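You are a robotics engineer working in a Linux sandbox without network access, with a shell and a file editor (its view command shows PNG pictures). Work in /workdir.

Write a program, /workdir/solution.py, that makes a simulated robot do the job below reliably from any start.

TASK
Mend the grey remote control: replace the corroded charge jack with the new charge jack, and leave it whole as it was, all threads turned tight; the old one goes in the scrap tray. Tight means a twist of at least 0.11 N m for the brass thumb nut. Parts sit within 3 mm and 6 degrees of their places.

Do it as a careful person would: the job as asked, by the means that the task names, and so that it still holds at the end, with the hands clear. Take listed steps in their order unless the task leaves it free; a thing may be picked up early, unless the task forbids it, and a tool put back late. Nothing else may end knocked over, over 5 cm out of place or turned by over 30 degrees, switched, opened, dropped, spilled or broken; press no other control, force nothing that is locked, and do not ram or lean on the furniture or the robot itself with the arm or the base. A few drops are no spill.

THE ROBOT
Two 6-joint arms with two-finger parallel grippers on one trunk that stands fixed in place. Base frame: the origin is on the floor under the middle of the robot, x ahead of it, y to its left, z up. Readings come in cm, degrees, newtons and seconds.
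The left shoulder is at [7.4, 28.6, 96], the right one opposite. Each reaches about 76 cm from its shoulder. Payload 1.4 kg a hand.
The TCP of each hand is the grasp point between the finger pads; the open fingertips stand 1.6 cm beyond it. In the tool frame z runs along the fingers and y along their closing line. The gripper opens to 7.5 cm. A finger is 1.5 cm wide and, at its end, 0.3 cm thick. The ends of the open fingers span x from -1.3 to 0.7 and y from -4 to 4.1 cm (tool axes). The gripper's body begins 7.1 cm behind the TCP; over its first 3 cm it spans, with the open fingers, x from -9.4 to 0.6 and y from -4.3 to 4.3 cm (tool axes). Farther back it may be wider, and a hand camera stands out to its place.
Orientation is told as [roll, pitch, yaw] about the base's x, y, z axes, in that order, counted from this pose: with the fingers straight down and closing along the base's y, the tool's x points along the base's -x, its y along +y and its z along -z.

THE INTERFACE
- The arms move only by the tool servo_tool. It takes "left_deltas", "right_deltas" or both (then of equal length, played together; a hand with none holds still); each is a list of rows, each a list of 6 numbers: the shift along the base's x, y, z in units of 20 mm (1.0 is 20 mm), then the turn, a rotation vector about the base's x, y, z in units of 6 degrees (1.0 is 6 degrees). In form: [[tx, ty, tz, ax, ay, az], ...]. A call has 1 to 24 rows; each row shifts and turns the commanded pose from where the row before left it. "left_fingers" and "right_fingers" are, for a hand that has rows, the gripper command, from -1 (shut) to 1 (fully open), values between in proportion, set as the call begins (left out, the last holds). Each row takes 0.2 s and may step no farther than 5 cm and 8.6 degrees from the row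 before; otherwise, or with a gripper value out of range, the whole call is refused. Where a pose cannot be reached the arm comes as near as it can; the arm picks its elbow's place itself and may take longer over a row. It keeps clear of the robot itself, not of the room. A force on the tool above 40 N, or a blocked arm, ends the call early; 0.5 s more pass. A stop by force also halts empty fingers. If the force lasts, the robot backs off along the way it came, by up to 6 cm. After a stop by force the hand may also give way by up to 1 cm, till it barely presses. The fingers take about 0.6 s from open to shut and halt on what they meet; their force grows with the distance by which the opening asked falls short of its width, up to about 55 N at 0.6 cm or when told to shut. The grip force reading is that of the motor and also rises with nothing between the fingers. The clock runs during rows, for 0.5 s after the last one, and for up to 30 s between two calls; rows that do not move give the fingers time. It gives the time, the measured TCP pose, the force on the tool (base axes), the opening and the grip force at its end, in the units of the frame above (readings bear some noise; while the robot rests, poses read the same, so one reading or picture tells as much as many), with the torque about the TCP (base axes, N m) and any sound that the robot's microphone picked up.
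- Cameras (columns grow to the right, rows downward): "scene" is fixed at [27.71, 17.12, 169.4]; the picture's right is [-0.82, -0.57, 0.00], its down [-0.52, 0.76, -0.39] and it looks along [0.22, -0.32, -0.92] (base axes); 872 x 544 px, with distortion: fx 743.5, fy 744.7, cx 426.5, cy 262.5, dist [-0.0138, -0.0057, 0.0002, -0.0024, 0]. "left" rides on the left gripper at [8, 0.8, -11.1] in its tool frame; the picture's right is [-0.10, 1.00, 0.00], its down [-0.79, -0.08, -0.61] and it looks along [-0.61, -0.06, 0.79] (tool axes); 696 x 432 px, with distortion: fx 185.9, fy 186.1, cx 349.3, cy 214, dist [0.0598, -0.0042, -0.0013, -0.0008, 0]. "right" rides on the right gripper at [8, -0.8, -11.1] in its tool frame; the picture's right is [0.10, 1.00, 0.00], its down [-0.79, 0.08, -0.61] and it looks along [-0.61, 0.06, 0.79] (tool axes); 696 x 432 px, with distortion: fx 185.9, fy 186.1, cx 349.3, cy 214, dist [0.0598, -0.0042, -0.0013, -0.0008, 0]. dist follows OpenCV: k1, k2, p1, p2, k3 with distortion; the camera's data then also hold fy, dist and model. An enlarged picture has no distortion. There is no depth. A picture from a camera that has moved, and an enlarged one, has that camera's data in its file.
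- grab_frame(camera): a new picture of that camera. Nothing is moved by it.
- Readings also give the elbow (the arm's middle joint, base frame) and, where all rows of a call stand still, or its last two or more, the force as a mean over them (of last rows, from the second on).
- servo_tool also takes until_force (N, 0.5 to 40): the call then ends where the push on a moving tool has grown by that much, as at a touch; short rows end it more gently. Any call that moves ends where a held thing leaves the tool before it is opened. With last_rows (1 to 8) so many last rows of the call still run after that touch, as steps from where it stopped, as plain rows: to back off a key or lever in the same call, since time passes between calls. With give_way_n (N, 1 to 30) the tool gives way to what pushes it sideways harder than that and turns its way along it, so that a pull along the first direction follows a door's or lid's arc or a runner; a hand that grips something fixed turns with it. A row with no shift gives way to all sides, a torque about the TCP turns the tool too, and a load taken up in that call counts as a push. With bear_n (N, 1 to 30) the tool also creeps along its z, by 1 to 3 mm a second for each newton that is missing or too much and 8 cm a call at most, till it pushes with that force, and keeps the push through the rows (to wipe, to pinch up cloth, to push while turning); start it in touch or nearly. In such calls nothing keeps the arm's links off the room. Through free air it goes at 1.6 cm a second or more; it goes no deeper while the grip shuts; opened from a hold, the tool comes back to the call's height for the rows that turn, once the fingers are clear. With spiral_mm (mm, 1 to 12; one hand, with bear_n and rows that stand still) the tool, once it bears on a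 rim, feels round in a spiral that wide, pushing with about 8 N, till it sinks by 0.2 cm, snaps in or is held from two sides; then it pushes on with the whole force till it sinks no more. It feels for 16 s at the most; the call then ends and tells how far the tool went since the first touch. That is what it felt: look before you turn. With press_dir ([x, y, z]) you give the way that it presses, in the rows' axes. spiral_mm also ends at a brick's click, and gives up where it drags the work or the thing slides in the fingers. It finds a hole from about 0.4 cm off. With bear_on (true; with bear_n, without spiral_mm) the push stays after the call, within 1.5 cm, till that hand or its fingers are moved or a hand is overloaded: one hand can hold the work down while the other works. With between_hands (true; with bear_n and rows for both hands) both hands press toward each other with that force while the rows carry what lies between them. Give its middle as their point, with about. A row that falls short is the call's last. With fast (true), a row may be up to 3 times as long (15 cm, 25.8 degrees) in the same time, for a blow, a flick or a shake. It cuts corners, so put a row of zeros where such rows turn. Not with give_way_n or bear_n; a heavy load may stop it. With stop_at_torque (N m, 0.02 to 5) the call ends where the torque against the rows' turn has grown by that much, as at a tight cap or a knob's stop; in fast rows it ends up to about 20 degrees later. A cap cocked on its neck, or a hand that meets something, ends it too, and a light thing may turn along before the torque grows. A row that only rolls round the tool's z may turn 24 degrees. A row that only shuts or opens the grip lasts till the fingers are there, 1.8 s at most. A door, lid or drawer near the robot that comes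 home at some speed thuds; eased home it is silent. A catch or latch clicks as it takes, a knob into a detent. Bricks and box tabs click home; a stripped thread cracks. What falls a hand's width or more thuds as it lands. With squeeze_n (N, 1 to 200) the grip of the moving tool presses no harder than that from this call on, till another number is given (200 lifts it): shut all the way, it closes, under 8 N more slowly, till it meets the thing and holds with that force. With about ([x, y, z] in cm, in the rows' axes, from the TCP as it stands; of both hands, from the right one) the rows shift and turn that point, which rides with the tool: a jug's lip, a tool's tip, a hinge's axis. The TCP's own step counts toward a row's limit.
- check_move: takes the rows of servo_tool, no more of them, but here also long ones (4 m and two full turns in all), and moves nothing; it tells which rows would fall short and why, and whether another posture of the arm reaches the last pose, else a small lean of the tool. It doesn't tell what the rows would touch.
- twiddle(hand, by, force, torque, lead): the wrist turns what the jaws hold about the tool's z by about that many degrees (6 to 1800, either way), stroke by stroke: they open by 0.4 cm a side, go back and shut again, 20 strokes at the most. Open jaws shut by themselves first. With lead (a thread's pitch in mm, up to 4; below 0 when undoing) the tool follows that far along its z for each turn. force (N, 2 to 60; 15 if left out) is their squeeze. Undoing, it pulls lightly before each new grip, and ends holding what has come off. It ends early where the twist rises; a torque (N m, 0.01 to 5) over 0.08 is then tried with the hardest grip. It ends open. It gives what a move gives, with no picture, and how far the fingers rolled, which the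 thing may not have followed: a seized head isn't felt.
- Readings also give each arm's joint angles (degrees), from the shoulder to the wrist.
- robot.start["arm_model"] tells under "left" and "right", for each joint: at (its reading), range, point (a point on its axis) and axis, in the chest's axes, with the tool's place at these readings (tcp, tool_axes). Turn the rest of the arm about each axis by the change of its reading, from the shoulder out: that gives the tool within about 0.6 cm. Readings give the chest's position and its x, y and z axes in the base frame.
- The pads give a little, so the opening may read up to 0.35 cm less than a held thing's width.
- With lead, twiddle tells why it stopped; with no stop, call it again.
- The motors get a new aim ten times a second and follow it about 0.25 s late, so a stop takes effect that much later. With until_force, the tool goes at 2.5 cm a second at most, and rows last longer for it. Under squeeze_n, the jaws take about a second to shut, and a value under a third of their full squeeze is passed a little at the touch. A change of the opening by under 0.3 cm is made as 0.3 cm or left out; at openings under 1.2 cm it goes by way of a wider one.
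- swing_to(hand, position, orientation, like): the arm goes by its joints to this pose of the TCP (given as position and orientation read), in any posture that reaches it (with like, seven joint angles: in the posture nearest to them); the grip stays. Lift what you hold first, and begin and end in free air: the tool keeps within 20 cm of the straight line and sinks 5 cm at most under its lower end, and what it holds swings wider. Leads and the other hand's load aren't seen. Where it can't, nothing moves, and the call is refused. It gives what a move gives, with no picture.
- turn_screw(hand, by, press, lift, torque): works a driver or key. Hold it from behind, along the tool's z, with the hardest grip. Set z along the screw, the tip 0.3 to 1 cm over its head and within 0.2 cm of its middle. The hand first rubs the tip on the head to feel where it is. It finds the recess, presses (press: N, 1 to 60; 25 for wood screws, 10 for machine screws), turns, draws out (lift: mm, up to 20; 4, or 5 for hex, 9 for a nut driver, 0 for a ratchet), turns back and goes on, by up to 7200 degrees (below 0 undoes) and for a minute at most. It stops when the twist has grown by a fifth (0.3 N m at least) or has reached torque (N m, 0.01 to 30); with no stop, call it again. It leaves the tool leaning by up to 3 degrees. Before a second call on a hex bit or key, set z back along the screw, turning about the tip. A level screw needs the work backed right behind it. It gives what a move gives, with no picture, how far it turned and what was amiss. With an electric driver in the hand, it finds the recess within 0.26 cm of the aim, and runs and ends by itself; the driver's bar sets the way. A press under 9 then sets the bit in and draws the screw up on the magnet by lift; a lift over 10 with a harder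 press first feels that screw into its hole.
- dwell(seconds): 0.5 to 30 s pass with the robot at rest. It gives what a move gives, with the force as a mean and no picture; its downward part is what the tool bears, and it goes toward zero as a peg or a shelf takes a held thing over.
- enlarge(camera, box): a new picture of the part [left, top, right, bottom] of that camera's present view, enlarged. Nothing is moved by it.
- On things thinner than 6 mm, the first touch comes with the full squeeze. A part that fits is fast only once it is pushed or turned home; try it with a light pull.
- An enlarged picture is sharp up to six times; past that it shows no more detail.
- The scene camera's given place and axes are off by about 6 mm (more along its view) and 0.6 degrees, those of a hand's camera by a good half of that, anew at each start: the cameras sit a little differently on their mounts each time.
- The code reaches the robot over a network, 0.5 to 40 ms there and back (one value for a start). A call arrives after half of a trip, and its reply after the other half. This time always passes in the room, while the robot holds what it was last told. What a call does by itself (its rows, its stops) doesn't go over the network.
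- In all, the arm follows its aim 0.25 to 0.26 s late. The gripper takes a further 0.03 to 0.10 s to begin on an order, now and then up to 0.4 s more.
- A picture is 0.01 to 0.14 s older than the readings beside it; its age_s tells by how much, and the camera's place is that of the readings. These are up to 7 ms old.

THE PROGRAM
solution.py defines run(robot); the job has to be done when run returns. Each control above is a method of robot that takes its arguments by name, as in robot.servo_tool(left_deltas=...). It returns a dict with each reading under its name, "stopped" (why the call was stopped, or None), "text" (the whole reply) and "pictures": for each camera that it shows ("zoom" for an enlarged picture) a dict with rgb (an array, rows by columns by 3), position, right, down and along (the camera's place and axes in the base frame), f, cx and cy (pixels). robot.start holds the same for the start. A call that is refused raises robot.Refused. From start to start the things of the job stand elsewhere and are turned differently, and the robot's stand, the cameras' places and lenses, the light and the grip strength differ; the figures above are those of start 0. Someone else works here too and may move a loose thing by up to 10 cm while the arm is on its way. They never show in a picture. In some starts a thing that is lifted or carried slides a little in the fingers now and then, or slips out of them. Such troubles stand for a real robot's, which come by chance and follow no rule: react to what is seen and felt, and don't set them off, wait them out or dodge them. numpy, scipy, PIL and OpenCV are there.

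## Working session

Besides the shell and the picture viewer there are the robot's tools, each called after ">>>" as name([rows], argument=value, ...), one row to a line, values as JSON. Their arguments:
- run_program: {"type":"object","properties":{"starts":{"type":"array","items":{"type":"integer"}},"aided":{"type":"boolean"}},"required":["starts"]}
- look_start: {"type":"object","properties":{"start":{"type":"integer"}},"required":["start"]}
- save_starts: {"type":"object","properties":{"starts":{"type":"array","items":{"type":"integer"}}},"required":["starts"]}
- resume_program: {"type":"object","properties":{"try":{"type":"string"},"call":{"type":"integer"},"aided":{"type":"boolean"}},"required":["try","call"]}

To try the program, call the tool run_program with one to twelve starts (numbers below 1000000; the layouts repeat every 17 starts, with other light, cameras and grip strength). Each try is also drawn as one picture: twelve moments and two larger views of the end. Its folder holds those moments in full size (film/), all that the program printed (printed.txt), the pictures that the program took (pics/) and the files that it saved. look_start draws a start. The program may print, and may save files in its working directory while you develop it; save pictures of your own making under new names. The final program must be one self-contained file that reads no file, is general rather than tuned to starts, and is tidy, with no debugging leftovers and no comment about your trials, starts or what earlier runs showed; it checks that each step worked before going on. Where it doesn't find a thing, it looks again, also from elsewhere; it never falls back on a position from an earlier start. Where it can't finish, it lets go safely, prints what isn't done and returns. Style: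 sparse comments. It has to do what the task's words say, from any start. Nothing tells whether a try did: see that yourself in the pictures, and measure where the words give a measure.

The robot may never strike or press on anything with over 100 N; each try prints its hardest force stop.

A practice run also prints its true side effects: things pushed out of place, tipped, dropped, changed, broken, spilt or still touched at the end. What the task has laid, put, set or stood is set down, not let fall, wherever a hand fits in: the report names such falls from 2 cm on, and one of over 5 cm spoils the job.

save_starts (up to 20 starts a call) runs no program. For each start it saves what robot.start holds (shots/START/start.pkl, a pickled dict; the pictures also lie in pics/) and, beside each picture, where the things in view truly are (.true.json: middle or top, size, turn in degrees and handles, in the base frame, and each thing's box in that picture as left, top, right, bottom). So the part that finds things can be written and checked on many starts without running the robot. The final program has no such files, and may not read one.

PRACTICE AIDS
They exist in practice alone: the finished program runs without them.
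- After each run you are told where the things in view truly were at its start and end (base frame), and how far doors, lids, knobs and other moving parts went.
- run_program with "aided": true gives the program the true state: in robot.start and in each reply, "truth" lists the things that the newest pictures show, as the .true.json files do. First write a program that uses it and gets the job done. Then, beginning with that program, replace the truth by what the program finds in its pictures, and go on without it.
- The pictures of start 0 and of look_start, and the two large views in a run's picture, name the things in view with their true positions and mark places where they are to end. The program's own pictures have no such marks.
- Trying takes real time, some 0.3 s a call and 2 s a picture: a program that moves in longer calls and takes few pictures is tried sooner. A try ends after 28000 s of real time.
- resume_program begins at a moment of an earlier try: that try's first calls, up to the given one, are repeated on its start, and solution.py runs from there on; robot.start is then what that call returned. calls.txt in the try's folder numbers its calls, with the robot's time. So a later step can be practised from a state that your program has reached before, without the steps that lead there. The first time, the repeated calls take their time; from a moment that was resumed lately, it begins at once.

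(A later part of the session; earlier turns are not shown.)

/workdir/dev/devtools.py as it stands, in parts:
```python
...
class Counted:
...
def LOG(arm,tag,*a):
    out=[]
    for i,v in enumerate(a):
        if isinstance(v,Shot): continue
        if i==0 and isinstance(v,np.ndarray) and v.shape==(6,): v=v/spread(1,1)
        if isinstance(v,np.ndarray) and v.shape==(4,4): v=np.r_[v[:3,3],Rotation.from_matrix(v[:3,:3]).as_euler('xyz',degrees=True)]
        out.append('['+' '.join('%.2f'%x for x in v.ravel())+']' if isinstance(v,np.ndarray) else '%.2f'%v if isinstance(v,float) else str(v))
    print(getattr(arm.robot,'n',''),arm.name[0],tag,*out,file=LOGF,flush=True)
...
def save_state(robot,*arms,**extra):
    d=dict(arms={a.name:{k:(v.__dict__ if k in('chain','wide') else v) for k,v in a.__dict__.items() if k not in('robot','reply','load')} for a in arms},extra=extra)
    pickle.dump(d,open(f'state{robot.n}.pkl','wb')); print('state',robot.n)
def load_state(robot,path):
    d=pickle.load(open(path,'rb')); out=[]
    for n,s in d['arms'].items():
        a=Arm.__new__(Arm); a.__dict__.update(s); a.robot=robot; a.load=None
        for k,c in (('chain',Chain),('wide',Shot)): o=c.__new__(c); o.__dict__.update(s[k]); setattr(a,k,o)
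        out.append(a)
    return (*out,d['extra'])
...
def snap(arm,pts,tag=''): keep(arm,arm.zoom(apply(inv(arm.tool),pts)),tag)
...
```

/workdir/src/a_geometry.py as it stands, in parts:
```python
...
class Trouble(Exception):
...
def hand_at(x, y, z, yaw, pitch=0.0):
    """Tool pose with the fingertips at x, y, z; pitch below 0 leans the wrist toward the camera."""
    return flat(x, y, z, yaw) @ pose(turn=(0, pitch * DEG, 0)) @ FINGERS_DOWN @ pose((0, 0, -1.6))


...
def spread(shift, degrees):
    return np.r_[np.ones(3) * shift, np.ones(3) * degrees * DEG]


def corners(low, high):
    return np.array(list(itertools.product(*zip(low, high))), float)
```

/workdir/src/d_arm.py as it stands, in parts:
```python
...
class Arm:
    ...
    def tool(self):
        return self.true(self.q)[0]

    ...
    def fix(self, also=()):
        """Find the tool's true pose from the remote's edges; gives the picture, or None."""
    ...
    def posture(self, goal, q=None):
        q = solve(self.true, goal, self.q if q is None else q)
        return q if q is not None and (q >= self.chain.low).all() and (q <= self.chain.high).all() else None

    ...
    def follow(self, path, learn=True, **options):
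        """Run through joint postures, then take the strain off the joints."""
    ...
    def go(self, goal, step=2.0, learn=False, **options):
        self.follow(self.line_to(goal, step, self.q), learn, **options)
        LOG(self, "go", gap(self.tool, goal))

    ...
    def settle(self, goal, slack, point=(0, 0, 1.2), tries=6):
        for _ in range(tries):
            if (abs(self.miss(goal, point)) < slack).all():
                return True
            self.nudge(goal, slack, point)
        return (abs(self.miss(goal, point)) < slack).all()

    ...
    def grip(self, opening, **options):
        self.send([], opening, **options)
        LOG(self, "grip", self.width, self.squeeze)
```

```bash
cd /workdir && cat src/c_vision.py src/d_arm.py
```

```text
# ---------------------------------------------------------------- vision

class Shot:
    """A picture; points are given to it in the camera's frame."""

    def __init__(self, picture):
        self.rgb = np.asarray(picture["rgb"], np.float32)
        self.f = picture["f"]
        self.centre = np.array([picture["cx"], picture["cy"]])
        self.k1, self.k2 = picture.get("dist", (0, 0))[:2]
        self.given = frame(picture["position"], [picture[k] for k in ("right", "down", "along")])
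        self.size = np.array(self.rgb.shape[1::-1])
        self.clear = np.ones(self.rgb.shape[:2], np.uint8)

    def pixels(self, points):
        ray = points[..., :2] / np.maximum(points[..., 2:], 0.05)
        r2 = np.minimum((ray ** 2).sum(-1, keepdims=True), 6)
        return self.f * ray * (1 + self.k1 * r2 + self.k2 * r2 ** 2) + self.centre

    def hide(self, points, hull=True, border=2):
        outline = np.clip(self.pixels(points), -9000, 9000).round().astype(np.int32)
        outline = cv2.convexHull(outline) if hull else outline
        cv2.fillPoly(self.clear, [outline], 0)
        cv2.polylines(self.clear, [outline], True, 0, 2 * border)

    def shows(self, uv):
        inside = ((uv > 3) & (uv < self.size - 4)).all(-1)
        at = np.where(inside[..., None], uv, 0).round().astype(int)
        return inside & (self.clear[at[..., 1], at[..., 0]] > 0)

    def visible(self, edges):
        """The samples that should show, with their pixels and inward normals."""
        toward = -edges[:, 0] / norm(edges[:, 0], axis=1, keepdims=True)
        uv = self.pixels(edges[:, 0])
        keep = ((edges[:, 2] * toward).sum(1) > 0) & ((edges[:, 3] * toward).sum(1) <= 0)
        keep &= self.shows(uv) & (edges[:, 0, 2] > 1)
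        along = self.pixels(edges[keep, 0] + 0.01 * edges[keep, 1]) - uv[keep]
        along /= norm(along, axis=1, keepdims=True) + 1e-12
        return keep, uv[keep], along[:, ::-1] * (1, -1)

    def offsets(self, uv, normals, colours, reach):
        """Distance along each normal to the nearest strong edge of the right colour."""
        s = np.arange(-reach - 2, reach + 2.01, 0.5)
        profile = 0
        for aside in (-1, 0, 1):
            start = uv + aside * normals[:, ::-1] * (1, -1)
            at = (start[:, None] + normals[:, None] * s[:, None]).astype(np.float32)
            seen = cv2.remap(self.rgb, at[..., 0], at[..., 1], cv2.INTER_LINEAR,
                             borderMode=cv2.BORDER_REPLICATE)
            profile = profile + np.einsum("nsc,nc->ns", seen, colours) / 3
        slope = 2 * gaussian_filter1d(profile, 1.6, axis=1, order=1, mode="nearest")
        middle = slope[:, 1:-1]
        peak = (middle >= slope[:, :-2]) & (middle > slope[:, 2:]) & (abs(s[1:-1]) <= reach)
        score = np.where(peak, middle, 0) * np.exp(-0.5 * (s[1:-1] / reach) ** 2)
        rows, k = np.arange(len(uv)), score.argmax(1) + 1
        a, b, c = slope[rows, k - 1], slope[rows, k], slope[rows, k + 1]
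        found = score.max(1) > 2.5
        return np.where(found, s[k] + 0.25 * (a - c) / np.minimum(a - 2 * b + c, -1e-6), 0), found

    def best_shift(self, guesses, radius, coarse):
        """Among sets of edge samples, the one and the shift in pixels that match best."""
        small = cv2.GaussianBlur(np.sqrt(self.rgb + 10), (0, 0), 0.9 * coarse)[::coarse, ::coarse]
        r = int(np.ceil(radius / coarse))
        slopes = np.pad(np.array(np.gradient(small, axis=(1, 0))), ((0, 0), (r, r + 1), (r, r + 1), (0, 0)))
        fields, best = {}, (-np.inf, 0, np.zeros(2))
        for index, edges in enumerate(guesses):
            keep, uv, normals = self.visible(edges)
            total = np.zeros((2 * r + 1, 2 * r + 1), np.float32)
            for (u, v), n, colour in zip((uv / coarse).round().astype(int), normals.astype(np.float32),
                                         map(tuple, edges[keep, 4])):
                if colour not in fields:
                    field = slopes @ np.float32(colour)
                    fields[colour] = field / (norm(field, axis=0) + 0.25)
                window = fields[colour][:, v:v + 2 * r + 1, u:u + 2 * r + 1]
                total += np.maximum(n[0] * window[0] + n[1] * window[1], 0) ** 2
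            score = total.max() / (len(uv) + 10)
            if score > best[0]:
                place = np.unravel_index(total.argmax(), total.shape)
                best = (score, index, (np.array(place[::-1]) - r) * float(coarse))
        return best[1:]

    def fit(self, view, edges, doubt, guesses=(np.eye(4),), radius=0, coarse=2):
        """Correct the pose `view` of an edge model; doubt is its uncertainty in its own axes.

        Gives the correction, the share of the visible samples that match, and their number.
        """
        first, shift = guesses[0], None
        reaches = [5, 4, 3, 2, 2, 1.5]
        if radius:
            thinned = edges[::1 + len(edges) // 250]
            index, shift = self.best_shift([carried(view @ g, thinned) for g in guesses], radius, coarse)
            first = guesses[index]
            reaches = [0, 4 * coarse, 3 * coarse, 3 * coarse] + reaches
        D, matched = first, np.zeros(1, bool)
        for reach in reaches:
            T = view @ D
            seen = carried(T, edges)
            keep, uv, normals = self.visible(seen)
            if keep.sum() < 8:
                return D, 0.0, 0
            if reach:
                offset, found = self.offsets(uv, normals, seen[keep, 4], reach)
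                weight = found / (1 + (offset / max(0.6, reach / 3)) ** 2) ** 2
                matched = found & (abs(offset) < 1)
            else:
                offset, weight = normals @ shift, np.ones(len(uv))
            points = seen[keep, 0]
            pull = np.c_[normals, -(normals * points[:, :2]).sum(1) / points[:, 2]]
            pull = (pull * self.f / points[:, 2:]) @ T[:3, :3]
            J = np.c_[pull, np.cross(edges[keep, 0], pull)]
            so_far = inv(first) @ D
            step = np.linalg.solve(J.T @ (J * weight[:, None]) + np.diag(doubt ** -2.0),
                                   J.T @ (weight * offset) - gap(np.eye(4), so_far) / doubt ** 2)
            D = D @ pose(step[:3], step[3:])
        return D, matched.mean(), matched.sum()


# ---------------------------------------------------------------- arms

class Chain:
    MOVING = [0, 1, 3, 4, 5, 6]

    def __init__(self, model, chest):
        self.start = np.radians(model["at"])[self.MOVING]
        self.points = np.array(model["point"])[self.MOVING] + chest
        axes = np.array(model["axis"])[self.MOVING]
        self.axes = axes / norm(axes, axis=1, keepdims=True)
        self.home = frame(np.add(model["tcp"], chest), model["tool_axes"])
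        self.low, self.high = np.radians(model["range"])[self.MOVING].T + [[4 * DEG], [-4 * DEG]]
        self.low[2] = 30 * DEG  # the elbow stays well bent

    def forward(self, q):
        """Tool pose and its Jacobian."""
        T, points, axes = np.eye(4), [], []
        for point, axis, angle in zip(self.points, self.axes, q - self.start):
            points.append(apply(T, point))
            axes.append(T[:3, :3] @ axis)
            joint = pose(turn=axis * angle)
            joint[:3, 3] = point - joint[:3, :3] @ point
            T = T @ joint
        T = T @ self.home
        return T, np.c_[np.cross(axes, T[:3, 3] - points), axes].T


def solve(forward, goal, q):
    """Joint angles at which forward gives the goal, or None."""
    for _ in range(30):
        T, J = forward(q)
        error = gap(T, goal)
        if abs(error).max() < 1e-5:
            return q
        step = np.linalg.lstsq(J, error, rcond=None)[0]
        q = q + step * min(1, 0.4 / abs(step).max())
        q[2] = max(q[2], 20 * DEG)
    return None


class Arm:
    STIFFNESS = np.array([8000, 8000, 8000, 1000, 1000, 1000])  # N cm per radian
    JERK = np.array([0.14, 0.2, 0.3, 0.07, 0.05, 0.1]) * DEG  # scatter of a small move
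    SUBSETS = [np.array(s) for s in itertools.product((False, True), repeat=6) if any(s)]

    def __init__(self, robot, name):
        start = robot.start
        self.robot, self.name = robot, name
        self.side = 1 if name == "left" else -1
        self.chain = Chain(start["arm_model"][name], start["chest position"])
        self.q = self.chain.start
        self.note(start)
        self.command = self.read
        self.wide = Shot(start["pictures"][name])
        self.mount = inv(self.read) @ self.wide.given
        self.lag = np.array([[0.6, 1.6, 0.75, 1.05, 1.1, 0.95], [0.6, 2.0, 1.05, 1.05, 1.1, 0.95]]) * DEG
        self.locate(np.eye(4))
        self.load = None

    def note(self, reply):
        get = lambda key: np.array(reply[f"{self.name}_{key}"], float)
        turn = Rotation.from_euler("xyz", get("orientation"), degrees=True).as_rotvec()
        self.read = pose(get("position"), turn) @ FINGERS_DOWN
        told = np.radians(get("joint angles"))[Chain.MOVING]
        exact = solve(self.chain.forward, self.read, told)
        self.q = told if exact is None else exact
        self.width, self.squeeze = float(get("grip_width")), float(get("grip_force"))
        self.force, self.torque = get("ft_force"), get("wrist_torque")
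        self.reply = reply
        return reply

    # Where the tool truly is: the readings, plus joint offsets learnt from pictures.

    def locate(self, work):
        self.to_work = inv(work)
        self.bias = np.zeros(10)
        self.bias_doubt = np.diag(np.r_[np.full(6, 2 * DEG), 2, 2, 0.5, 5 * DEG] ** 2)
        self.trim = np.eye(4)
        self.fixes = 0

    def modelled(self, q, bias):
        T, J = self.chain.forward(q + bias[:6])
        W = pose(bias[6:9], (0, 0, bias[9])) @ self.to_work
        return W @ T, np.r_[W[:3, :3] @ J[:3], W[:3, :3] @ J[3:]]

    def true(self, q):
        T, J = self.modelled(q, self.bias)
        return T @ self.trim, J

    @property
    def tool(self):
        return self.true(self.q)[0]

    @property
    def camera(self):
        return self.tool @ self.mount

    def learn(self, tool):
        before, P = self.bias, self.bias_doubt
        for _ in range(3):
            T = self.modelled(self.q, self.bias)[0]
            H = np.array([gap(T, self.modelled(self.q, self.bias + d)[0]) for d in 1e-4 * np.eye(10)]).T / 1e-4
            gain = P @ H.T @ inv(H @ P @ H.T + np.diag(spread(0.1, 0.25) ** 2))
            self.bias = before + gain @ (gap(T, tool) + H @ (self.bias - before))
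        self.bias_doubt = P - gain @ H @ P + np.diag(np.r_[np.full(6, 0.03 * DEG), np.zeros(4)] ** 2)
        self.trim = inv(self.modelled(self.q, self.bias)[0]) @ tool
        self.fixes += 1

    def zoom(self, points, masked=True):
        """An enlarged picture of these points, given in the tool's frame."""
        uv = np.clip(self.wide.pixels(apply(inv(self.mount), points)), 0, self.wide.size)
        half = np.maximum(np.ptp(uv, axis=0) / 2, self.wide.size / 12)
        middle = np.clip((uv.max(0) + uv.min(0)) / 2, half, self.wide.size - half)
        box = [int(v) for v in (*(middle - half), *(middle + half))]
        shot = Shot(self.robot.enlarge(camera=self.name, box=box)["pictures"]["zoom"])
        if masked:
            self.mask(shot)
        return shot

    def mask(self, shot):
        for outline in finger_outlines(self.width):
            shot.hide(apply(inv(self.mount), outline), hull=False)
        shot.hide(apply(inv(self.mount), corners((-9.4, -4.6, -13), (0.7, 4.6, -6.6))))

    def fix(self, also=()):
        """Find the tool's true pose from the remote's edges; gives the picture, or None."""
        for wide_search in (self.fixes == 0, True):
            edges = carried(inv(self.tool), REMOTE_EDGES)
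            uv = self.wide.pixels(apply(inv(self.mount), edges[:, 0]))
            near = (abs(uv - self.wide.centre + (0, 50)) < (170, 110)).all(1)
            wanted = np.r_[edges[near, 0], corners((-1, -1, 0), (1, 1, 2)), np.reshape(also, (-1, 3))]
            if wide_search:
                wanted = (wanted[:, None] + corners((-3, -3, 0), (3, 3, 0))).reshape(-1, 3)
            shot = self.zoom(wanted)
            if wide_search:
                guesses = [pose((0, 0, z), (0, 0, a * DEG)) for z in (-1.2, 0, 1.2) for a in range(-12, 13, 3)]
                found = shot.fit(inv(self.mount), edges, spread(3, 4), guesses, 0.25 * shot.f, 3)
            else:
                found = shot.fit(inv(self.mount), edges, spread(0.5, 0.5), radius=0.05 * shot.f)
            D, share, count = found
            LOG(self, "fix", gap(np.eye(4), D), share, count, shot)
            if share > 0.5 and count > 70:
                self.learn(self.tool @ inv(D))
                return shot
        return None

    def find_fingers(self):
        """Correct the camera's place on the hand from where it sees the open fingers."""
        shot = self.zoom(corners((-1, -5.5, -3), (1.5, 5.5, 2.5)), masked=False)
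        guesses = [pose(self.mount[:3, 2] * d) for d in np.arange(-1.2, 1.3, 0.3)]
        D, share, _ = shot.fit(inv(self.mount), finger_edges(self.width), spread(1, 0.15), guesses, 0.08 * shot.f)
        LOG(self, "fingers", gap(np.eye(4), D), share, _, shot)
        if share > 0.6:
            self.mount = inv(D) @ self.mount
        return share > 0.6

    # Moving: every joint sticks until its command leads by that joint's lag.

    def posture(self, goal, q=None):
        q = solve(self.true, goal, self.q if q is None else q)
        return q if q is not None and (q >= self.chain.low).all() and (q <= self.chain.high).all() else None

    def send(self, commands, opening=None, **options):
        rows = []
        for q in commands:
            T = self.chain.forward(q)[0]
            step = gap(self.command, T)
            n = int(max(norm(step[:3]) / 4.5, norm(step[3:]) / (8.2 * DEG))) + 1
            rows += [(step / n / spread(2, 6)).tolist()] * n
            self.command = T
        if opening is not None:
            options[f"{self.name}_fingers"] = float(np.clip(opening / 3.75 - 1, -1, 1))
        rows = rows or [[0.0] * 6]
        for i in range(0, len(rows), 24):
            reply = self.note(self.robot.servo_tool(**{f"{self.name}_deltas": rows[i:i + 24]}, **options))
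            if reply["stopped"]:
                raise Trouble(f"{self.name} arm stopped: {reply['stopped']}")

    def lead(self, way):
        """The command's lead for joints going this way (-1 to 1 each)."""
        return (self.lag[0] - self.lag[1]) / 2 + way * self.lag.mean(0)

    def follow(self, path, learn=True, **options):
        """Run through joint postures, then take the strain off the joints."""
        before = self.q
        steps = np.diff([before, *path], axis=0)
        ways = np.clip(steps / (0.02 * DEG), -1, 1)
        commands = [q + self.lead(way) for q, way in zip(path, ways)]
        if len(path) > 1:
            commands.insert(0, before + self.lead(ways[0]))
        self.send(commands + commands[-1:] * 2 + [path[-1] + self.lead(0)], **options)
        if learn:
            for j in np.flatnonzero(abs(ways[-1]) == 1):
                short = (path[-1][j] - self.q[j]) * ways[-1, j]
                self.lag[int(ways[-1, j] < 0), j] += np.clip(0.5 * short, -0.25 * DEG, 0.25 * DEG)

    def line_to(self, goal, step, q):
        start = self.true(q)[0]
        way = gap(start, goal)
        n = int(max(norm(way[:3]) / step, norm(way[3:]) / (7 * DEG))) + 1
        path = []
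        for i in range(1, n + 1):
            q = solve(self.true, advanced(start, way * i / n), q)
            if q is None:
                raise Trouble(f"a place is out of the {self.name} arm's reach")
            path.append(q)
        return path

    def go(self, goal, step=2.0, learn=False, **options):
        self.follow(self.line_to(goal, step, self.q), learn, **options)
        LOG(self, "go", gap(self.tool, goal))

    def miss(self, goal, point):
        return gap(self.tool @ pose(point), goal @ pose(point))

    def nudge(self, goal, slack, point=(0, 0, 1.2), learn=True):
        """One small move toward the goal, by those joints that do more good than harm."""
        T, J = self.true(self.q)
        J[:3] += np.cross(J[3:].T, T[:3, :3] @ point).T
        A, wanted = J / slack[:, None], self.miss(goal, point) / slack
        options = []
        for moving in self.SUBSETS:
            step = np.zeros(6)
            B = A[:, moving]
            step[moving] = np.linalg.solve(B.T @ B + np.diag((0.03 * norm(B, axis=0)) ** 2), B.T @ wanted)
            scatter = norm(A * moving * (self.JERK + 0.03 * abs(step)))
            options.append((norm(A @ step - wanted) ** 2 + scatter ** 2, step))
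        step = min(options, key=lambda option: option[0])[1]
        before = self.q
        self.follow([self.q + step], learn)
        LOG(self, "nudge", self.miss(goal, point), step / DEG, (self.q - before) / DEG)

    def settle(self, goal, slack, point=(0, 0, 1.2), tries=6):
        for _ in range(tries):
            if (abs(self.miss(goal, point)) < slack).all():
                return True
            self.nudge(goal, slack, point)
        return (abs(self.miss(goal, point)) < slack).all()

    def align(self, goal, slack, point=(0, 0, 1.2), looks=5):
        """Settle on the goal until a picture confirms it."""
        for _ in range(looks):
            self.settle(goal, slack, point, 3)
            self.fix()
            if (abs(self.miss(goal, point)) < slack).all():
                return True
        return False

    def grip(self, opening, **options):
        self.send([], opening, **options)
        LOG(self, "grip", self.width, self.squeeze)
```

```bash
cd /workdir && cat dev/lib.py dev/devtools.py solution.py; cat runs/011_start2/log.txt | tail -40; cat runs/011_start2/calls.txt; ls runs runs/011_start2
```

```text
import glob
for _f in sorted(glob.glob('/workdir/src/*.py'))+['/workdir/dev/devtools.py']:
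    exec(compile(open(_f).read(),_f,'exec'))
# development-only helpers, exec'd after the src files
import pickle, time
np.set_printoptions(precision=2, suppress=True, linewidth=220)
class Counted:
    def __init__(s,robot,n=0): s.r=robot; s.n=n; s.start=robot.start; s.Refused=robot.Refused; s.truth={}; s.see(robot.start)
    def see(s,r):
        for t in r.get('truth') or []:
            if 'centre' in t: s.truth[t['name']]=t
    def __getattr__(s,k):
        f=getattr(s.r,k)
        def g(**kw):
            s.n+=1; r=f(**kw); s.see(r); return r
        return g
def LOG(arm,tag,*a):
    out=[]
    for i,v in enumerate(a):
        if isinstance(v,Shot): continue
        if i==0 and isinstance(v,np.ndarray) and v.shape==(6,): v=v/spread(1,1)
        if isinstance(v,np.ndarray) and v.shape==(4,4): v=np.r_[v[:3,3],Rotation.from_matrix(v[:3,:3]).as_euler('xyz',degrees=True)]
        out.append('['+' '.join('%.2f'%x for x in v.ravel())+']' if isinstance(v,np.ndarray) else '%.2f'%v if isinstance(v,float) else str(v))
    print(getattr(arm.robot,'n',''),arm.name[0],tag,*out,file=LOGF,flush=True)
LOGF=open('log.txt','a')
def save_state(robot,*arms,**extra):
    d=dict(arms={a.name:{k:(v.__dict__ if k in('chain','wide') else v) for k,v in a.__dict__.items() if k not in('robot','reply','load')} for a in arms},extra=extra)
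    pickle.dump(d,open(f'state{robot.n}.pkl','wb')); print('state',robot.n)
def load_state(robot,path):
    d=pickle.load(open(path,'rb')); out=[]
    for n,s in d['arms'].items():
        a=Arm.__new__(Arm); a.__dict__.update(s); a.robot=robot; a.load=None
        for k,c in (('chain',Chain),('wide',Shot)): o=c.__new__(c); o.__dict__.update(s[k]); setattr(a,k,o)
        out.append(a)
    return (*out,d['extra'])
KEPT=[]
def keep(arm,shot,tag=''):
    KEPT.append(dict(n=arm.robot.n,tag=tag,h=arm.name,pic=dict(rgb=shot.rgb.astype(np.uint8),f=shot.f,cx=shot.centre[0],cy=shot.centre[1],free=shot.clear>0),tool=arm.tool,mount=arm.mount,w=arm.width))
    pickle.dump(KEPT,open('kept.pkl','wb'))
def snap(arm,pts,tag=''): keep(arm,arm.zoom(apply(inv(arm.tool),pts)),tag)
def brief(r): return ' | '.join(l for l in r['text'].split('\n') if not any(k in l for k in ('elbow','chest','joint angles','position','orientation')))
import sys; sys.path.insert(0,'/workdir/dev')
from lib import *
def run(robot):
    robot=Counted(robot)
    L,R=Arm(robot,'left'),Arm(robot,'right')
    c=robot.truth['brass thumb nut']['centre']
    for a in (L,R): a.locate(flat(c[0]+.8,c[1]-.7,75.2,3))
    L.go(hand_at(-3,30,20,-90)); R.go(hand_at(0,-17,10,90)); R.find_fingers()
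    R.go(hand_at(0,4,16,90)); R.fix()
    R.go(hand_at(0,0,10,90),opening=3.2); R.fix()
    R.align(hand_at(0,0,9.3,90),spread(np.array([.06,.06,.2]),1))
    R.go(hand_at(0,0,7.6,90),.5); R.align(hand_at(0,0,7.6,90),spread(np.array([.05,.05,.1]),1))
    save_state(robot,L,R)
    for i in range(4):
        r=R.note(robot.twiddle(hand='right',by=-360,force=30,lead=-1)); print(brief(r),r['stopped'])
        LOG(R,'tw',R.tool@FINGERS_DOWN); R.fix(); LOG(R,'tw',R.tool@FINGERS_DOWN); print(robot.truth['brass thumb nut'])
        snap(R,corners((-2,-2,7),(2,2,9)))
1 l go [0.03 0.21 -0.23 0.10 0.50 -0.20]
2 r go [0.40 0.00 0.24 0.20 -0.60 0.20]
3 r fingers [-0.02 -0.22 -0.02 -0.06 -0.00 0.10] 0.84 103
4 r go [0.05 -0.06 0.15 0.10 -0.20 -0.30]
5 r fix [0.11 0.30 -0.24 -2.25 0.91 5.40] 0.95 430
6 r go [-0.01 0.04 0.03 0.50 -0.15 0.00]
7 r fix [-0.05 0.01 0.02 -0.14 -0.16 -0.17] 0.82 248
8 r nudge [-0.00 0.17 0.10 1.16 -0.72 0.18] [0.00 0.92 0.00 -0.51 -0.30 0.00] [-0.09 1.20 -0.09 -0.26 -0.12 -0.08]
9 r nudge [-0.01 0.04 0.13 0.85 -0.72 0.27] [0.00 0.00 0.00 -0.27 -0.38 0.00] [0.02 0.01 -0.02 -0.21 -0.22 0.11]
10 r fix [0.05 -0.01 0.01 -0.04 0.04 0.10] 0.80 234
11 r go [-0.02 -0.19 -0.02 -0.38 0.13 -0.05]
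12 r nudge [0.03 -0.11 -0.04 -0.18 0.03 -0.05] [0.00 0.00 0.00 0.34 0.38 0.00] [0.00 -0.03 0.02 0.22 0.07 0.01]
13 r nudge [0.11 0.05 -0.08 0.22 -0.17 -0.04] [0.00 0.00 0.00 0.11 0.31 0.00] [-0.02 0.04 -0.07 0.45 0.15 -0.01]
14 r nudge [0.08 0.04 -0.08 0.22 -0.07 -0.04] [0.00 0.00 0.00 -0.28 0.11 0.00] [0.01 -0.00 0.00 -0.07 0.07 0.01]
15 r fix [-0.03 0.01 0.01 0.10 -0.12 -0.05] 0.77 203
16 r nudge [0.02 0.02 -0.09 0.24 0.03 0.01] [0.00 0.00 0.00 -0.25 0.00 0.00] [0.02 -0.03 0.03 -0.21 0.07 0.02]
17 r fix [0.01 0.02 -0.02 0.05 0.04 -0.01] 0.78 204
18 r tw [0.21 -0.12 9.51 0.98 1.00 162.11]
19 r fix [0.19 -0.04 0.13 0.03 0.09 -0.39] 0.83 262
19 r tw [0.02 -0.10 9.64 1.01 0.91 161.72]
21 r tw [0.76 0.34 10.31 1.03 1.92 161.88]
22 r fix [0.02 -0.01 -0.07 0.04 -0.03 0.13] 0.79 268
22 r tw [0.75 0.34 10.24 1.07 1.94 162.02]
24 r tw [0.75 0.34 10.24 1.07 1.94 162.02]
25 r fix [0.00 -0.00 -0.00 -0.01 -0.05 -0.00] 0.81 277
25 r tw [0.74 0.34 10.24 1.06 2.00 162.02]
27 r tw [0.74 0.34 10.24 1.06 2.00 162.02]
28 r fix [-0.00 0.00 0.00 0.00 0.01 0.00] 0.80 274
28 r tw [0.75 0.34 10.24 1.06 1.98 162.02]
1 4.0 s servo_tool
2 8.1 s servo_tool
3 8.2 s enlarge
4 11.8 s servo_tool
5 11.8 s enlarge
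6 14.0 s servo_tool
7 14.1 s enlarge
8 15.4 s servo_tool
9 16.8 s servo_tool
10 16.8 s enlarge
11 19.0 s servo_tool
12 20.4 s servo_tool
13 21.7 s servo_tool
14 23.1 s servo_tool
15 23.1 s enlarge
16 24.5 s servo_tool
17 24.5 s enlarge
18 81.3 s twiddle
19 81.3 s enlarge
20 81.4 s enlarge
21 114.7 s twiddle
22 114.8 s enlarge
23 114.8 s enlarge
24 116.9 s twiddle
25 116.9 s enlarge
26 117.0 s enlarge
27 119.1 s twiddle
28 119.1 s enlarge
29 119.2 s enlarge
runs:
002_start4
003_start2
004_start2
005_start2
006_start2
007_start7
008_start2
008_start3
009_start2
010_start2
011_start2

runs/011_start2:
calls.txt
film
film.png
kept.pkl
log.txt
pics
printed.txt
solution.py
state17.pkl
```

View /workdir/runs/011_start2/film.png

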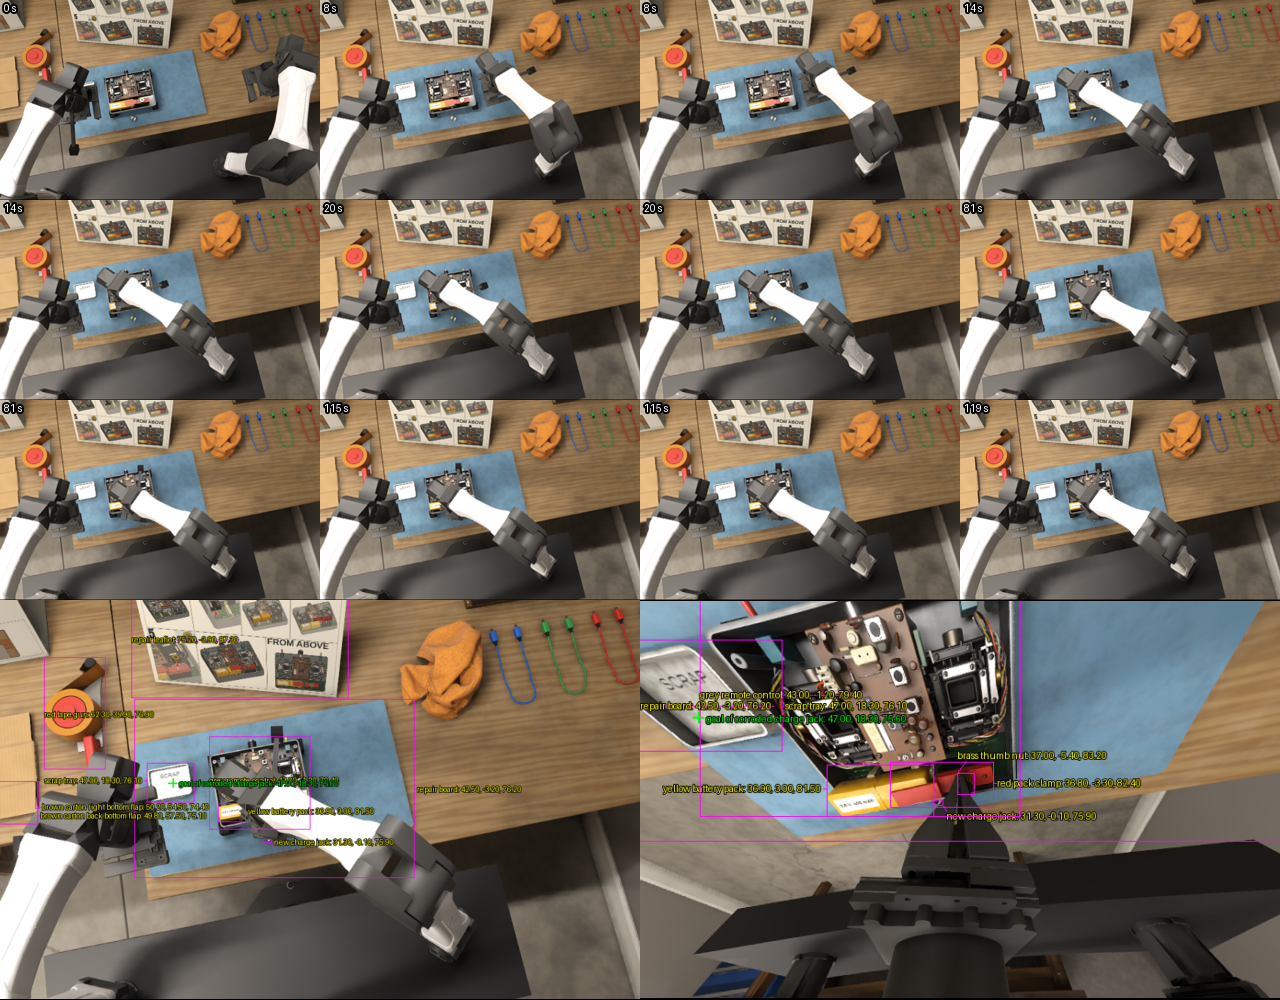

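```bash
cd /workdir && ls runs/011_start2/pics | head -40; cat runs/011_start2/printed.txt | cut -c1-900
```

```text
000_left.json
000_left.png
000_right.json
000_right.png
000_scene.json
000_scene.png
004_zoom.json
004_zoom.png
006_zoom.json
006_zoom.png
009_zoom.json
009_zoom.png
012_zoom.json
012_zoom.png
018_zoom.json
018_zoom.png
020_zoom.json
020_zoom.png
023_zoom.json
023_zoom.png
024_zoom.json
024_zoom.png
027_zoom.json
027_zoom.png
028_zoom.json
028_zoom.png
030_zoom.json
030_zoom.png
031_zoom.json
031_zoom.png
033_zoom.json
033_zoom.png
034_zoom.json
034_zoom.png
state 17
clock: 81.3 | left_ft_force: [-0.8, -1.0, -0.7] | left_wrist_torque: [-0.04, -0.01, -0.04] | left_grip_width: 7.51 | left_grip_force: 0.1 | right_ft_force: [-1.2, 0.2, 3.3] | right_wrist_torque: [0.24, -0.05, 0.0] | right_grip_width: 7.47 | right_grip_force: 0.1 | stopped: the force on the tool changed by as much as was asked; the commanded pose is now the measured one | fingers rolled: -60.0 | strokes: 2 the force on the tool changed by as much as was asked; the commanded pose is now the measured one
{'name': 'brass thumb nut', 'centre': [37.0, -5.4, 83.2], 'size': [1.8, 1.8, 1.4], 'yaw': -35.0, 'tilt': 0, 'foot_top_z': [82.5, 83.9]}
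clock: 114.7 | left_ft_force: [0.0, -0.2, -0.7] | left_mean force: [0.38, -0.24, 0.23] | left_wrist_torque: [0.02, 0.02, 0.01] | left_grip_width: 7.51 | left_grip_force: 0.0 | right_ft_force: [0.0, 0.6, 0.3] | right_mean force: [0.32, 0.64, 0.79] | right_wrist_torque: [-0.04, 0.05, 0.03] | right_grip_width: 0.07 | right_grip_force: 0.0 | fingers rolled: -2.0 | strokes: 2 | stopped: the grip shut on nothing the grip shut on nothing
{'name': 'brass thumb nut', 'centre': [37.0, -5.4, 83.2], 'size': [1.8, 1.8, 1.4], 'yaw': -39.0, 'tilt': 0, 'foot_top_z': [82.5, 83.9]}
clock: 116.9 | left_ft_force: [0.1, -0.2, -0.1] | left_mean force: [0.43, -0.33, 0.32] | left_wrist_torque: [0.03, 0.0, 0.0] | left_grip_width: 7.51 | left_grip_force: 0.1 | right_ft_force: [0.6, 0.3, 0.0] | right_mean force: [0.49, 0.19, 0.9] | right_wrist_torque: [-0.03, 0.01, 0.03] | right_grip_width: 0.07 | right_grip_force: 0.0 | fingers rolled: 0.0 | strokes: 0 | stopped: the jaws are shut, and hold nothing the jaws are shut, and hold nothing
{'name': 'brass thumb nut', 'centre': [37.0, -5.4, 83.2], 'size': [1.8, 1.8, 1.4], 'yaw': -39.0, 'tilt': 0, 'foot_top_z': [82.5, 83.9]}
clock: 119.1 | left_ft_force: [-0.2, -0.3, -0.7] | left_mean force: [0.26, -0.1, 0.42] | left_wrist_torque: [0.02, 0.0, 0.04] | left_grip_width: 7.51 | left_grip_force: 0.0 | right_ft_force: [1.5, 0.9, 1.4] | right_mean force: [0.37, 0.47, 0.75] | right_wrist_torque: [-0.02, 0.01, -0.02] | right_grip_width: 0.07 | right_grip_force: 0.1 | fingers rolled: 0.0 | strokes: 0 | stopped: the jaws are shut, and hold nothing the jaws are shut, and hold nothing
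{'name': 'brass thumb nut', 'centre': [37.0, -5.4, 83.2], 'size': [1.8, 1.8, 1.4], 'yaw': -39.0, 'tilt': 0, 'foot_top_z': [82.5, 83.9]}
```

```bash
cd /workdir && python - <<'E'
import re
s=open('src/d_arm.py').read()
s=s.replace('''            if reply["stopped"]:
                raise Trouble(f"{self.name} arm stopped: {reply['stopped']}")
''','''            if reply["stopped"]:
                self.command = self.read
                raise Trouble(f"{self.name} arm stopped: {reply['stopped']}")
''')
open('src/d_arm.py','w').write(s)
E
cat > solution.py <<'E'
import sys; sys.path.insert(0,'/workdir/dev')
from lib import *
def arc(R,a,b,z0,z1,**o):
    n=int(abs(b-a)/7)+1; q=R.q; path=[]
    for i in range(1,n+1):
        q=R.posture(hand_at(0,0,z0+(z1-z0)*i/n,a+(b-a)*i/n),q); path.append(q)
    R.follow(path,False,**o)
def run(robot):
    robot=Counted(robot,17)
    L,R,_=load_state(robot,'/workdir/runs/011_start2/state17.pkl')
    print([y for y in range(-120,200,10) if R.posture(hand_at(0,0,7.7,y),R.q+np.r_[0,0,0,0,0,(90-y)*DEG]) is not None])
    a,b=90,150; z=7.7
    for i in range(9):
        R.grip(0,squeeze_n=30); R.grip(0)
        LOG(R,'held',R.tool@FINGERS_DOWN,R.force,R.torque)
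        arc(R,a,b,z,z+(b-a)/3600)
        LOG(R,'turned',R.tool@FINGERS_DOWN,R.force,R.torque,R.width)
        R.fix(); print(i,robot.truth['brass thumb nut'],robot.truth['grey remote control']['centre'])
        R.grip(3.4)
        snap(R,corners((-2,-2,7),(2,2,9)))
        R.go(hand_at(0,0,z+1,b))
        a=-30
        arc(R,b,a,z+1,z+1)
        LOG(R,'back',R.tool@FINGERS_DOWN,R.force,R.torque)
        z=robot.truth['brass thumb nut']['centre'][2]-75.2-.3
        R.go(hand_at(0,0,z,a),.5); R.fix()
        R.settle(hand_at(0,0,z,a),spread(np.array([.1,.1,.15]),1.5))
        save_state(robot,L,R)
E
```

```text
(no output)
```

>>> resume_program(try="011_start2", call=17, aided=true)

```text
start 2: the program ran to its end; ended at 228 s after 121 calls; force stops 0; side effects: none; picture: runs/012_start2/film.png
truly, at the start (base frame, cm): yellow battery pack middle [36.9, 3.0, 81.5], turned -90.0 degrees; red pack clamp middle [36.9, -3.3, 82.4], turned -90.0 degrees; new charge jack middle [31.3, -0.1, 75.9], turned 54.0 degrees; brass thumb nut middle [36.9, -5.4, 83.2], turned -90.0 degrees; scrap tray top [47.0, 18.3, 75.6], turned -90.0 degrees; grey remote control middle [42.9, -1.2, 79.4], turned -90.0 degrees; scrap tray middle [47.0, 18.3, 76.1], turned -90.0 degrees; repair board middle [42.5, -3.2, 76.2], turned -90.0 degrees; orange t-shirt middle [60.8, -47.6, 77.7], its own corners (two of the hem, then the upper outer ends) [[62.8, -53.1, 74.3], [59.1, -47.7, 74.1], [62.5, -38.3, 74.1], [65.7, -45.5, 74.1]], the middle of its top edge [62.5, -43.7, 79.3], 17% lying open; blue lead middle [57.6, -64.5, 74.3]
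truly, at the end (base frame, cm): yellow battery pack middle [36.9, 2.9, 81.5], turned -90.0 degrees; red pack clamp middle [36.9, -3.3, 82.4], turned -90.0 degrees; new charge jack middle [31.3, -0.1, 75.9], turned 54.0 degrees; brass thumb nut middle [36.9, -5.5, 83.5], turned -55.0 degrees; scrap tray top [47.0, 18.3, 75.6], turned -90.0 degrees; grey remote control middle [42.9, -1.2, 79.4], turned -90.0 degrees; repair board middle [42.5, -3.2, 76.2], turned -90.0 degrees; scrap tray middle [47.0, 18.3, 76.1], turned -90.0 degrees; repair leaflet middle [75.2, -3.9, 87.3], turned -106.0 degrees; red tape gun middle [62.3, 35.9, 76.9], turned 2.0 degrees; brown carton right bottom flap middle [50.2, 54.5, 74.4], turned to -0.0 degrees (shut 90.0, open 0.0); brown carton back bottom flap middle [49.8, 57.5, 75.1], turned to 0.0 degrees (shut 90.0, open 0.0)
truly, parts that move: brown carton right bottom flap turns from 90 (shut) to 0 (open) degrees: -0 at the start, -0 to -0 on the way, -0 at the end; brown carton back bottom flap turns from 90 (shut) to 0 (open) degrees: 0 at the start, 0 to 0 on the way, 0 at the end
[-80, -70, -60, -50, -40, -30, -20, -10, 0, 10, 20, 30, 40, 50, 60, 70, 80, 90, 100, 110, 120, 130, 140, 150]
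0 {'name': 'brass thumb nut', 'centre': [36.9, -5.4, 83.2], 'size': [1.8, 1.8, 1.4], 'yaw': -31.0, 'tilt': 0, 'foot_top_z': [82.5, 83.9]} [42.9, -1.2, 79.4]
state 31
1 {'name': 'brass thumb nut', 'centre': [36.9, -5.4, 83.2], 'size': [1.8, 1.8, 1.4], 'yaw': 147.0, 'tilt': 0, 'foot_top_z': [82.5, 83.9]} [42.9, -1.2, 79.4]
state 45
2 {'name': 'brass thumb nut', 'centre': [36.9, -5.4, 83.3], 'size': [1.8, 1.8, 1.4], 'yaw': -36.0, 'tilt': 0, 'foot_top_z': [82.6, 84.0]} [42.9, -1.2, 79.4]
state 59
3 {'name': 'brass thumb nut', 'centre': [36.9, -5.4, 83.3], 'size': [1.8, 1.8, 1.4], 'yaw': 141.0, 'tilt': 0, 'foot_top_z': [82.6, 84.0]} [42.9, -1.2, 79.4]
state 73
4 {'name': 'brass thumb nut', 'centre': [36.9, -5.4, 83.4], 'size': [1.8, 1.8, 1.4], 'yaw': -42.0, 'tilt': 0, 'foot_top_z': [82.7, 84.1]} [42.9, -1.2, 79.4]
state 88
5 {'name': 'brass thumb nut', 'centre': [36.9, -5.4, 83.4], 'size': [1.8, 1.8, 1.4], 'yaw': 128.0, 'tilt': 0, 'foot_top_z': [82.7, 84.1]} [42.9, -1.2, 79.4]
state 101
6 {'name': 'brass thumb nut', 'centre': [36.9, -5.5, 83.4], 'size': [1.8, 1.8, 1.4], 'yaw': -53.0, 'tilt': 0, 'foot_top_z': [82.7, 84.1]} [42.9, -1.2, 79.4]
state 113
7 {'name': 'brass thumb nut', 'centre': [36.9, -5.5, 83.5], 'size': [1.8, 1.8, 1.4], 'yaw': 126.0, 'tilt': 0, 'foot_top_z': [82.8, 84.2]} [42.9, -1.2, 79.4]
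state 125
8 {'name': 'brass thumb nut', 'centre': [36.9, -5.5, 83.5], 'size': [1.8, 1.8, 1.4], 'yaw': -55.0, 'tilt': 0, 'foot_top_z': [82.8, 84.2]} [42.9, -1.2, 79.4]
state 138
```

```bash
cd /workdir && cut -c1-170 runs/012_start2/log.txt | head -75; cat > dev/showkept.py <<'E'
import sys,pickle,cv2,numpy as np
K=pickle.load(open(sys.argv[1]+'/kept.pkl','rb'))
idx=eval(sys.argv[2]) if len(sys.argv)>2 else range(len(K))
cols=int(sys.argv[3]) if len(sys.argv)>3 else 2
sc=float(sys.argv[4]) if len(sys.argv)>4 else 1
ims=[]
for i in idx:
    k=K[i]; im=k['pic']['rgb'][...,::-1].copy(); h,w=im.shape[:2]; s=min(696/w,432/h)*sc
    im=cv2.resize(im,None,fx=s,fy=s,interpolation=cv2.INTER_AREA); c=np.zeros((int(432*sc)+2,int(696*sc)+2,3),np.uint8); c[:im.shape[0],:im.shape[1]]=im
    cv2.putText(c,f"{i} n{k['n']} {k['tag']}",(4,16),0,.55,(0,255,0),1); ims.append(c)
while len(ims)%cols: ims.append(ims[0]*0)
cv2.imwrite('/tmp/k.png',np.vstack([np.hstack(ims[i:i+cols]) for i in range(0,len(ims),cols)])); print(len(K))
E
python dev/showkept.py runs/012_start2 "[0,8]"
```

```text
18 r grip 1.70 27.90
19 r grip 1.70 27.10
19 r held [-0.00 -0.00 9.26 0.12 0.19 89.98] [-0.90 -2.40 0.20] [0.06 -0.05 0.01]
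20 r turned [0.07 0.02 9.25 -0.03 0.01 149.12] [1.00 0.20 0.10] [0.07 -0.03 -0.03] 1.70
21 r fix [0.06 -0.07 0.05 -0.03 -0.13 -0.34] 0.83 282
22 r grip 3.40 0.00
24 r go [-0.03 -0.04 -0.20 -0.25 0.23 0.12]
26 r back [0.17 0.15 10.30 0.58 -0.05 -29.53] [2.10 2.10 0.30] [0.01 0.03 0.02]
27 r go [-0.26 -0.20 -0.03 -0.25 0.54 -0.36]
28 r fix [0.07 0.22 0.07 0.22 0.19 0.22] 0.83 303
29 r nudge [-0.21 -0.04 -0.10 -0.60 0.61 0.01] [0.00 0.00 0.00 0.51 -0.32 0.69] [-0.08 0.01 0.05 -0.02 -0.33 0.51]
30 r nudge [-0.04 -0.04 -0.16 -0.77 0.13 0.09] [0.00 0.00 0.00 0.45 -0.19 0.00] [-0.05 -0.05 0.02 0.33 -0.41 0.03]
31 r nudge [-0.06 0.05 -0.03 -0.55 0.11 0.09] [0.00 0.24 0.00 0.00 0.07 0.00] [-0.05 0.15 0.04 -0.06 0.18 -0.05]
32 r grip 1.70 27.50
33 r grip 1.70 27.80
33 r held [0.02 -0.08 9.33 0.53 0.18 -29.99] [1.00 1.30 1.10] [-0.06 0.05 0.02]
35 r turned [0.09 0.04 9.49 -0.25 -0.12 149.00] [-0.30 1.10 2.20] [0.10 0.01 -0.03] 1.70
36 r fix [0.04 -0.11 -0.12 -0.10 -0.13 -0.10] 0.83 282
37 r grip 3.40 0.10
39 r go [0.01 0.18 -0.04 0.10 -0.01 0.09]
41 r back [0.27 0.08 10.37 0.56 -0.11 -29.61] [0.90 0.90 -0.50] [0.00 0.00 0.01]
42 r go [-0.22 -0.14 -0.06 -0.44 0.60 0.12]
43 r fix [-0.04 0.05 0.12 0.12 0.12 0.14] 0.84 306
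44 r nudge [-0.09 -0.04 -0.15 -0.33 0.44 0.06] [0.00 0.29 0.00 0.37 0.00 0.00] [-0.05 0.08 -0.04 0.31 -0.05 0.04]
45 r nudge [-0.05 0.01 -0.13 -0.16 0.34 0.06] [0.00 0.24 0.00 0.10 0.00 0.00] [-0.00 0.07 -0.06 0.17 0.09 -0.01]
46 r grip 1.70 28.70
47 r grip 1.70 27.90
47 r held [0.01 0.01 9.44 0.30 -0.21 -29.96] [-1.50 0.20 0.30] [-0.07 0.00 0.05]
49 r turned [0.08 -0.01 9.53 -0.01 -0.10 149.25] [-0.40 0.10 2.50] [0.06 -0.14 -0.04] 1.70
50 r fix [0.10 -0.05 -0.09 -0.05 -0.10 -0.07] 0.83 282
51 r grip 3.40 0.00
53 r go [0.04 0.10 0.10 0.19 -0.19 0.11]
55 r back [0.21 0.20 10.31 0.50 -0.02 -29.73] [0.60 0.20 0.50] [0.01 0.00 -0.01]
56 r go [-0.14 -0.15 0.16 -0.24 0.38 -0.26]
57 r fix [-0.05 0.02 0.08 0.10 0.06 0.19] 0.84 304
58 r nudge [-0.14 -0.08 0.14 0.23 0.61 0.05] [0.00 0.00 0.00 0.46 0.30 0.41] [0.06 0.09 -0.08 0.17 0.52 0.57]
59 r nudge [-0.03 -0.08 0.13 0.34 0.42 0.05] [0.00 0.00 0.00 0.37 -0.08 0.00] [0.07 0.01 -0.04 0.25 -0.01 0.07]
60 r grip 1.70 27.10
61 r grip 1.70 27.60
61 r held [0.02 0.01 9.30 -0.19 -0.54 -30.04] [-1.30 -0.20 0.90] [0.01 0.00 0.04]
63 r turned [0.00 0.03 9.42 -0.05 -0.36 149.18] [0.70 -0.70 0.70] [0.01 -0.02 -0.03] 1.66
64 r fix [0.07 -0.04 -0.10 -0.07 -0.03 -0.23] 0.82 276
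65 r grip 3.37 0.10
67 r go [0.12 0.04 0.01 0.13 -0.41 -0.16]
69 r back [0.17 0.22 10.41 0.58 0.07 -29.57] [-1.20 -0.20 -0.30] [0.04 -0.04 0.05]
70 r go [-0.26 -0.24 0.03 -0.23 0.38 -0.02]
71 r fix [-0.03 0.06 0.12 0.06 0.10 0.03] 0.83 305
72 r nudge [-0.07 -0.11 -0.07 0.20 0.24 -0.07] [0.00 0.00 0.00 0.65 0.21 0.00] [0.08 0.06 -0.06 0.45 0.22 0.08]
73 r nudge [0.07 0.06 -0.08 0.62 -0.02 -0.07] [0.00 0.00 0.00 0.25 0.17 0.00] [0.00 -0.03 0.05 0.43 0.22 -0.00]
74 r grip 1.66 28.60
75 r grip 1.66 28.40
75 r held [-0.02 0.01 9.48 -0.35 -0.30 -29.93] [0.10 -2.20 3.30] [0.14 -0.02 0.00]
77 r turned [0.02 -0.01 9.61 -0.20 0.10 149.26] [0.00 -0.60 1.40] [0.09 0.05 -0.02] 1.66
78 r fix [0.07 -0.02 -0.10 0.03 -0.17 -0.04] 0.83 277
79 r grip 3.37 0.10
81 r go [0.02 0.13 -0.10 0.25 -0.28 0.15]
83 r back [0.06 0.22 10.32 0.43 0.14 -29.57] [-1.00 -1.30 -0.70] [0.03 -0.02 0.01]
84 r go [-0.09 -0.13 0.17 -0.18 0.16 -0.13]
85 r fix [-0.04 -0.03 0.10 0.11 0.16 0.08] 0.84 303
86 r nudge [0.11 -0.03 0.06 0.26 -0.04 -0.21] [0.00 0.00 0.00 0.37 0.31 0.00] [0.04 0.04 -0.07 0.61 0.17 0.03]
87 r nudge [-0.21 -0.11 0.10 0.01 0.70 -0.19] [0.00 0.00 0.00 -0.18 0.22 0.00] [-0.07 -0.03 0.07 -0.80 0.19 -0.05]
88 r nudge [0.04 0.06 0.06 0.27 -0.04 -0.11] [0.00 0.00 0.00 0.55 -0.12 0.00] [-0.08 0.05 -0.11 0.81 -0.18 -0.00]
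89 r grip 1.66 27.80
90 r grip 1.66 28.30
90 r held [-0.01 0.00 9.42 -0.15 -0.20 -29.89] [0.60 -0.70 0.40] [0.13 -0.10 0.01]
92 r turned [0.04 -0.04 9.55 -0.06 -0.18 149.02] [0.20 -1.70 2.00] [0.08 -0.04 -0.02] 1.63
93 r fix [0.09 -0.00 -0.11 -0.03 -0.10 -0.13] 0.84 284
94 r grip 3.40 0.20
96 r go [0.07 0.09 0.06 0.27 -0.22 0.00]
98 r back [0.04 0.18 10.48 0.35 0.10 -29.52] [2.40 0.80 0.10] [0.03 0.02 0.02]
99 r go [0.00 -0.11 0.21 -0.05 0.02 -0.28]
100 r fix [-0.02 -0.04 0.11 0.12 0.12 0.18] 0.85 305
101 r nudge [0.06 0.02 0.12 0.56 0.12 -0.26] [0.00 0.00 0.00 0.27 0.40 0.38] [0.06 0.03 -0.04 0.42 0.52 0.27]
102 r grip 1.63 28.10
103 r grip 1.63 28.30
9
```

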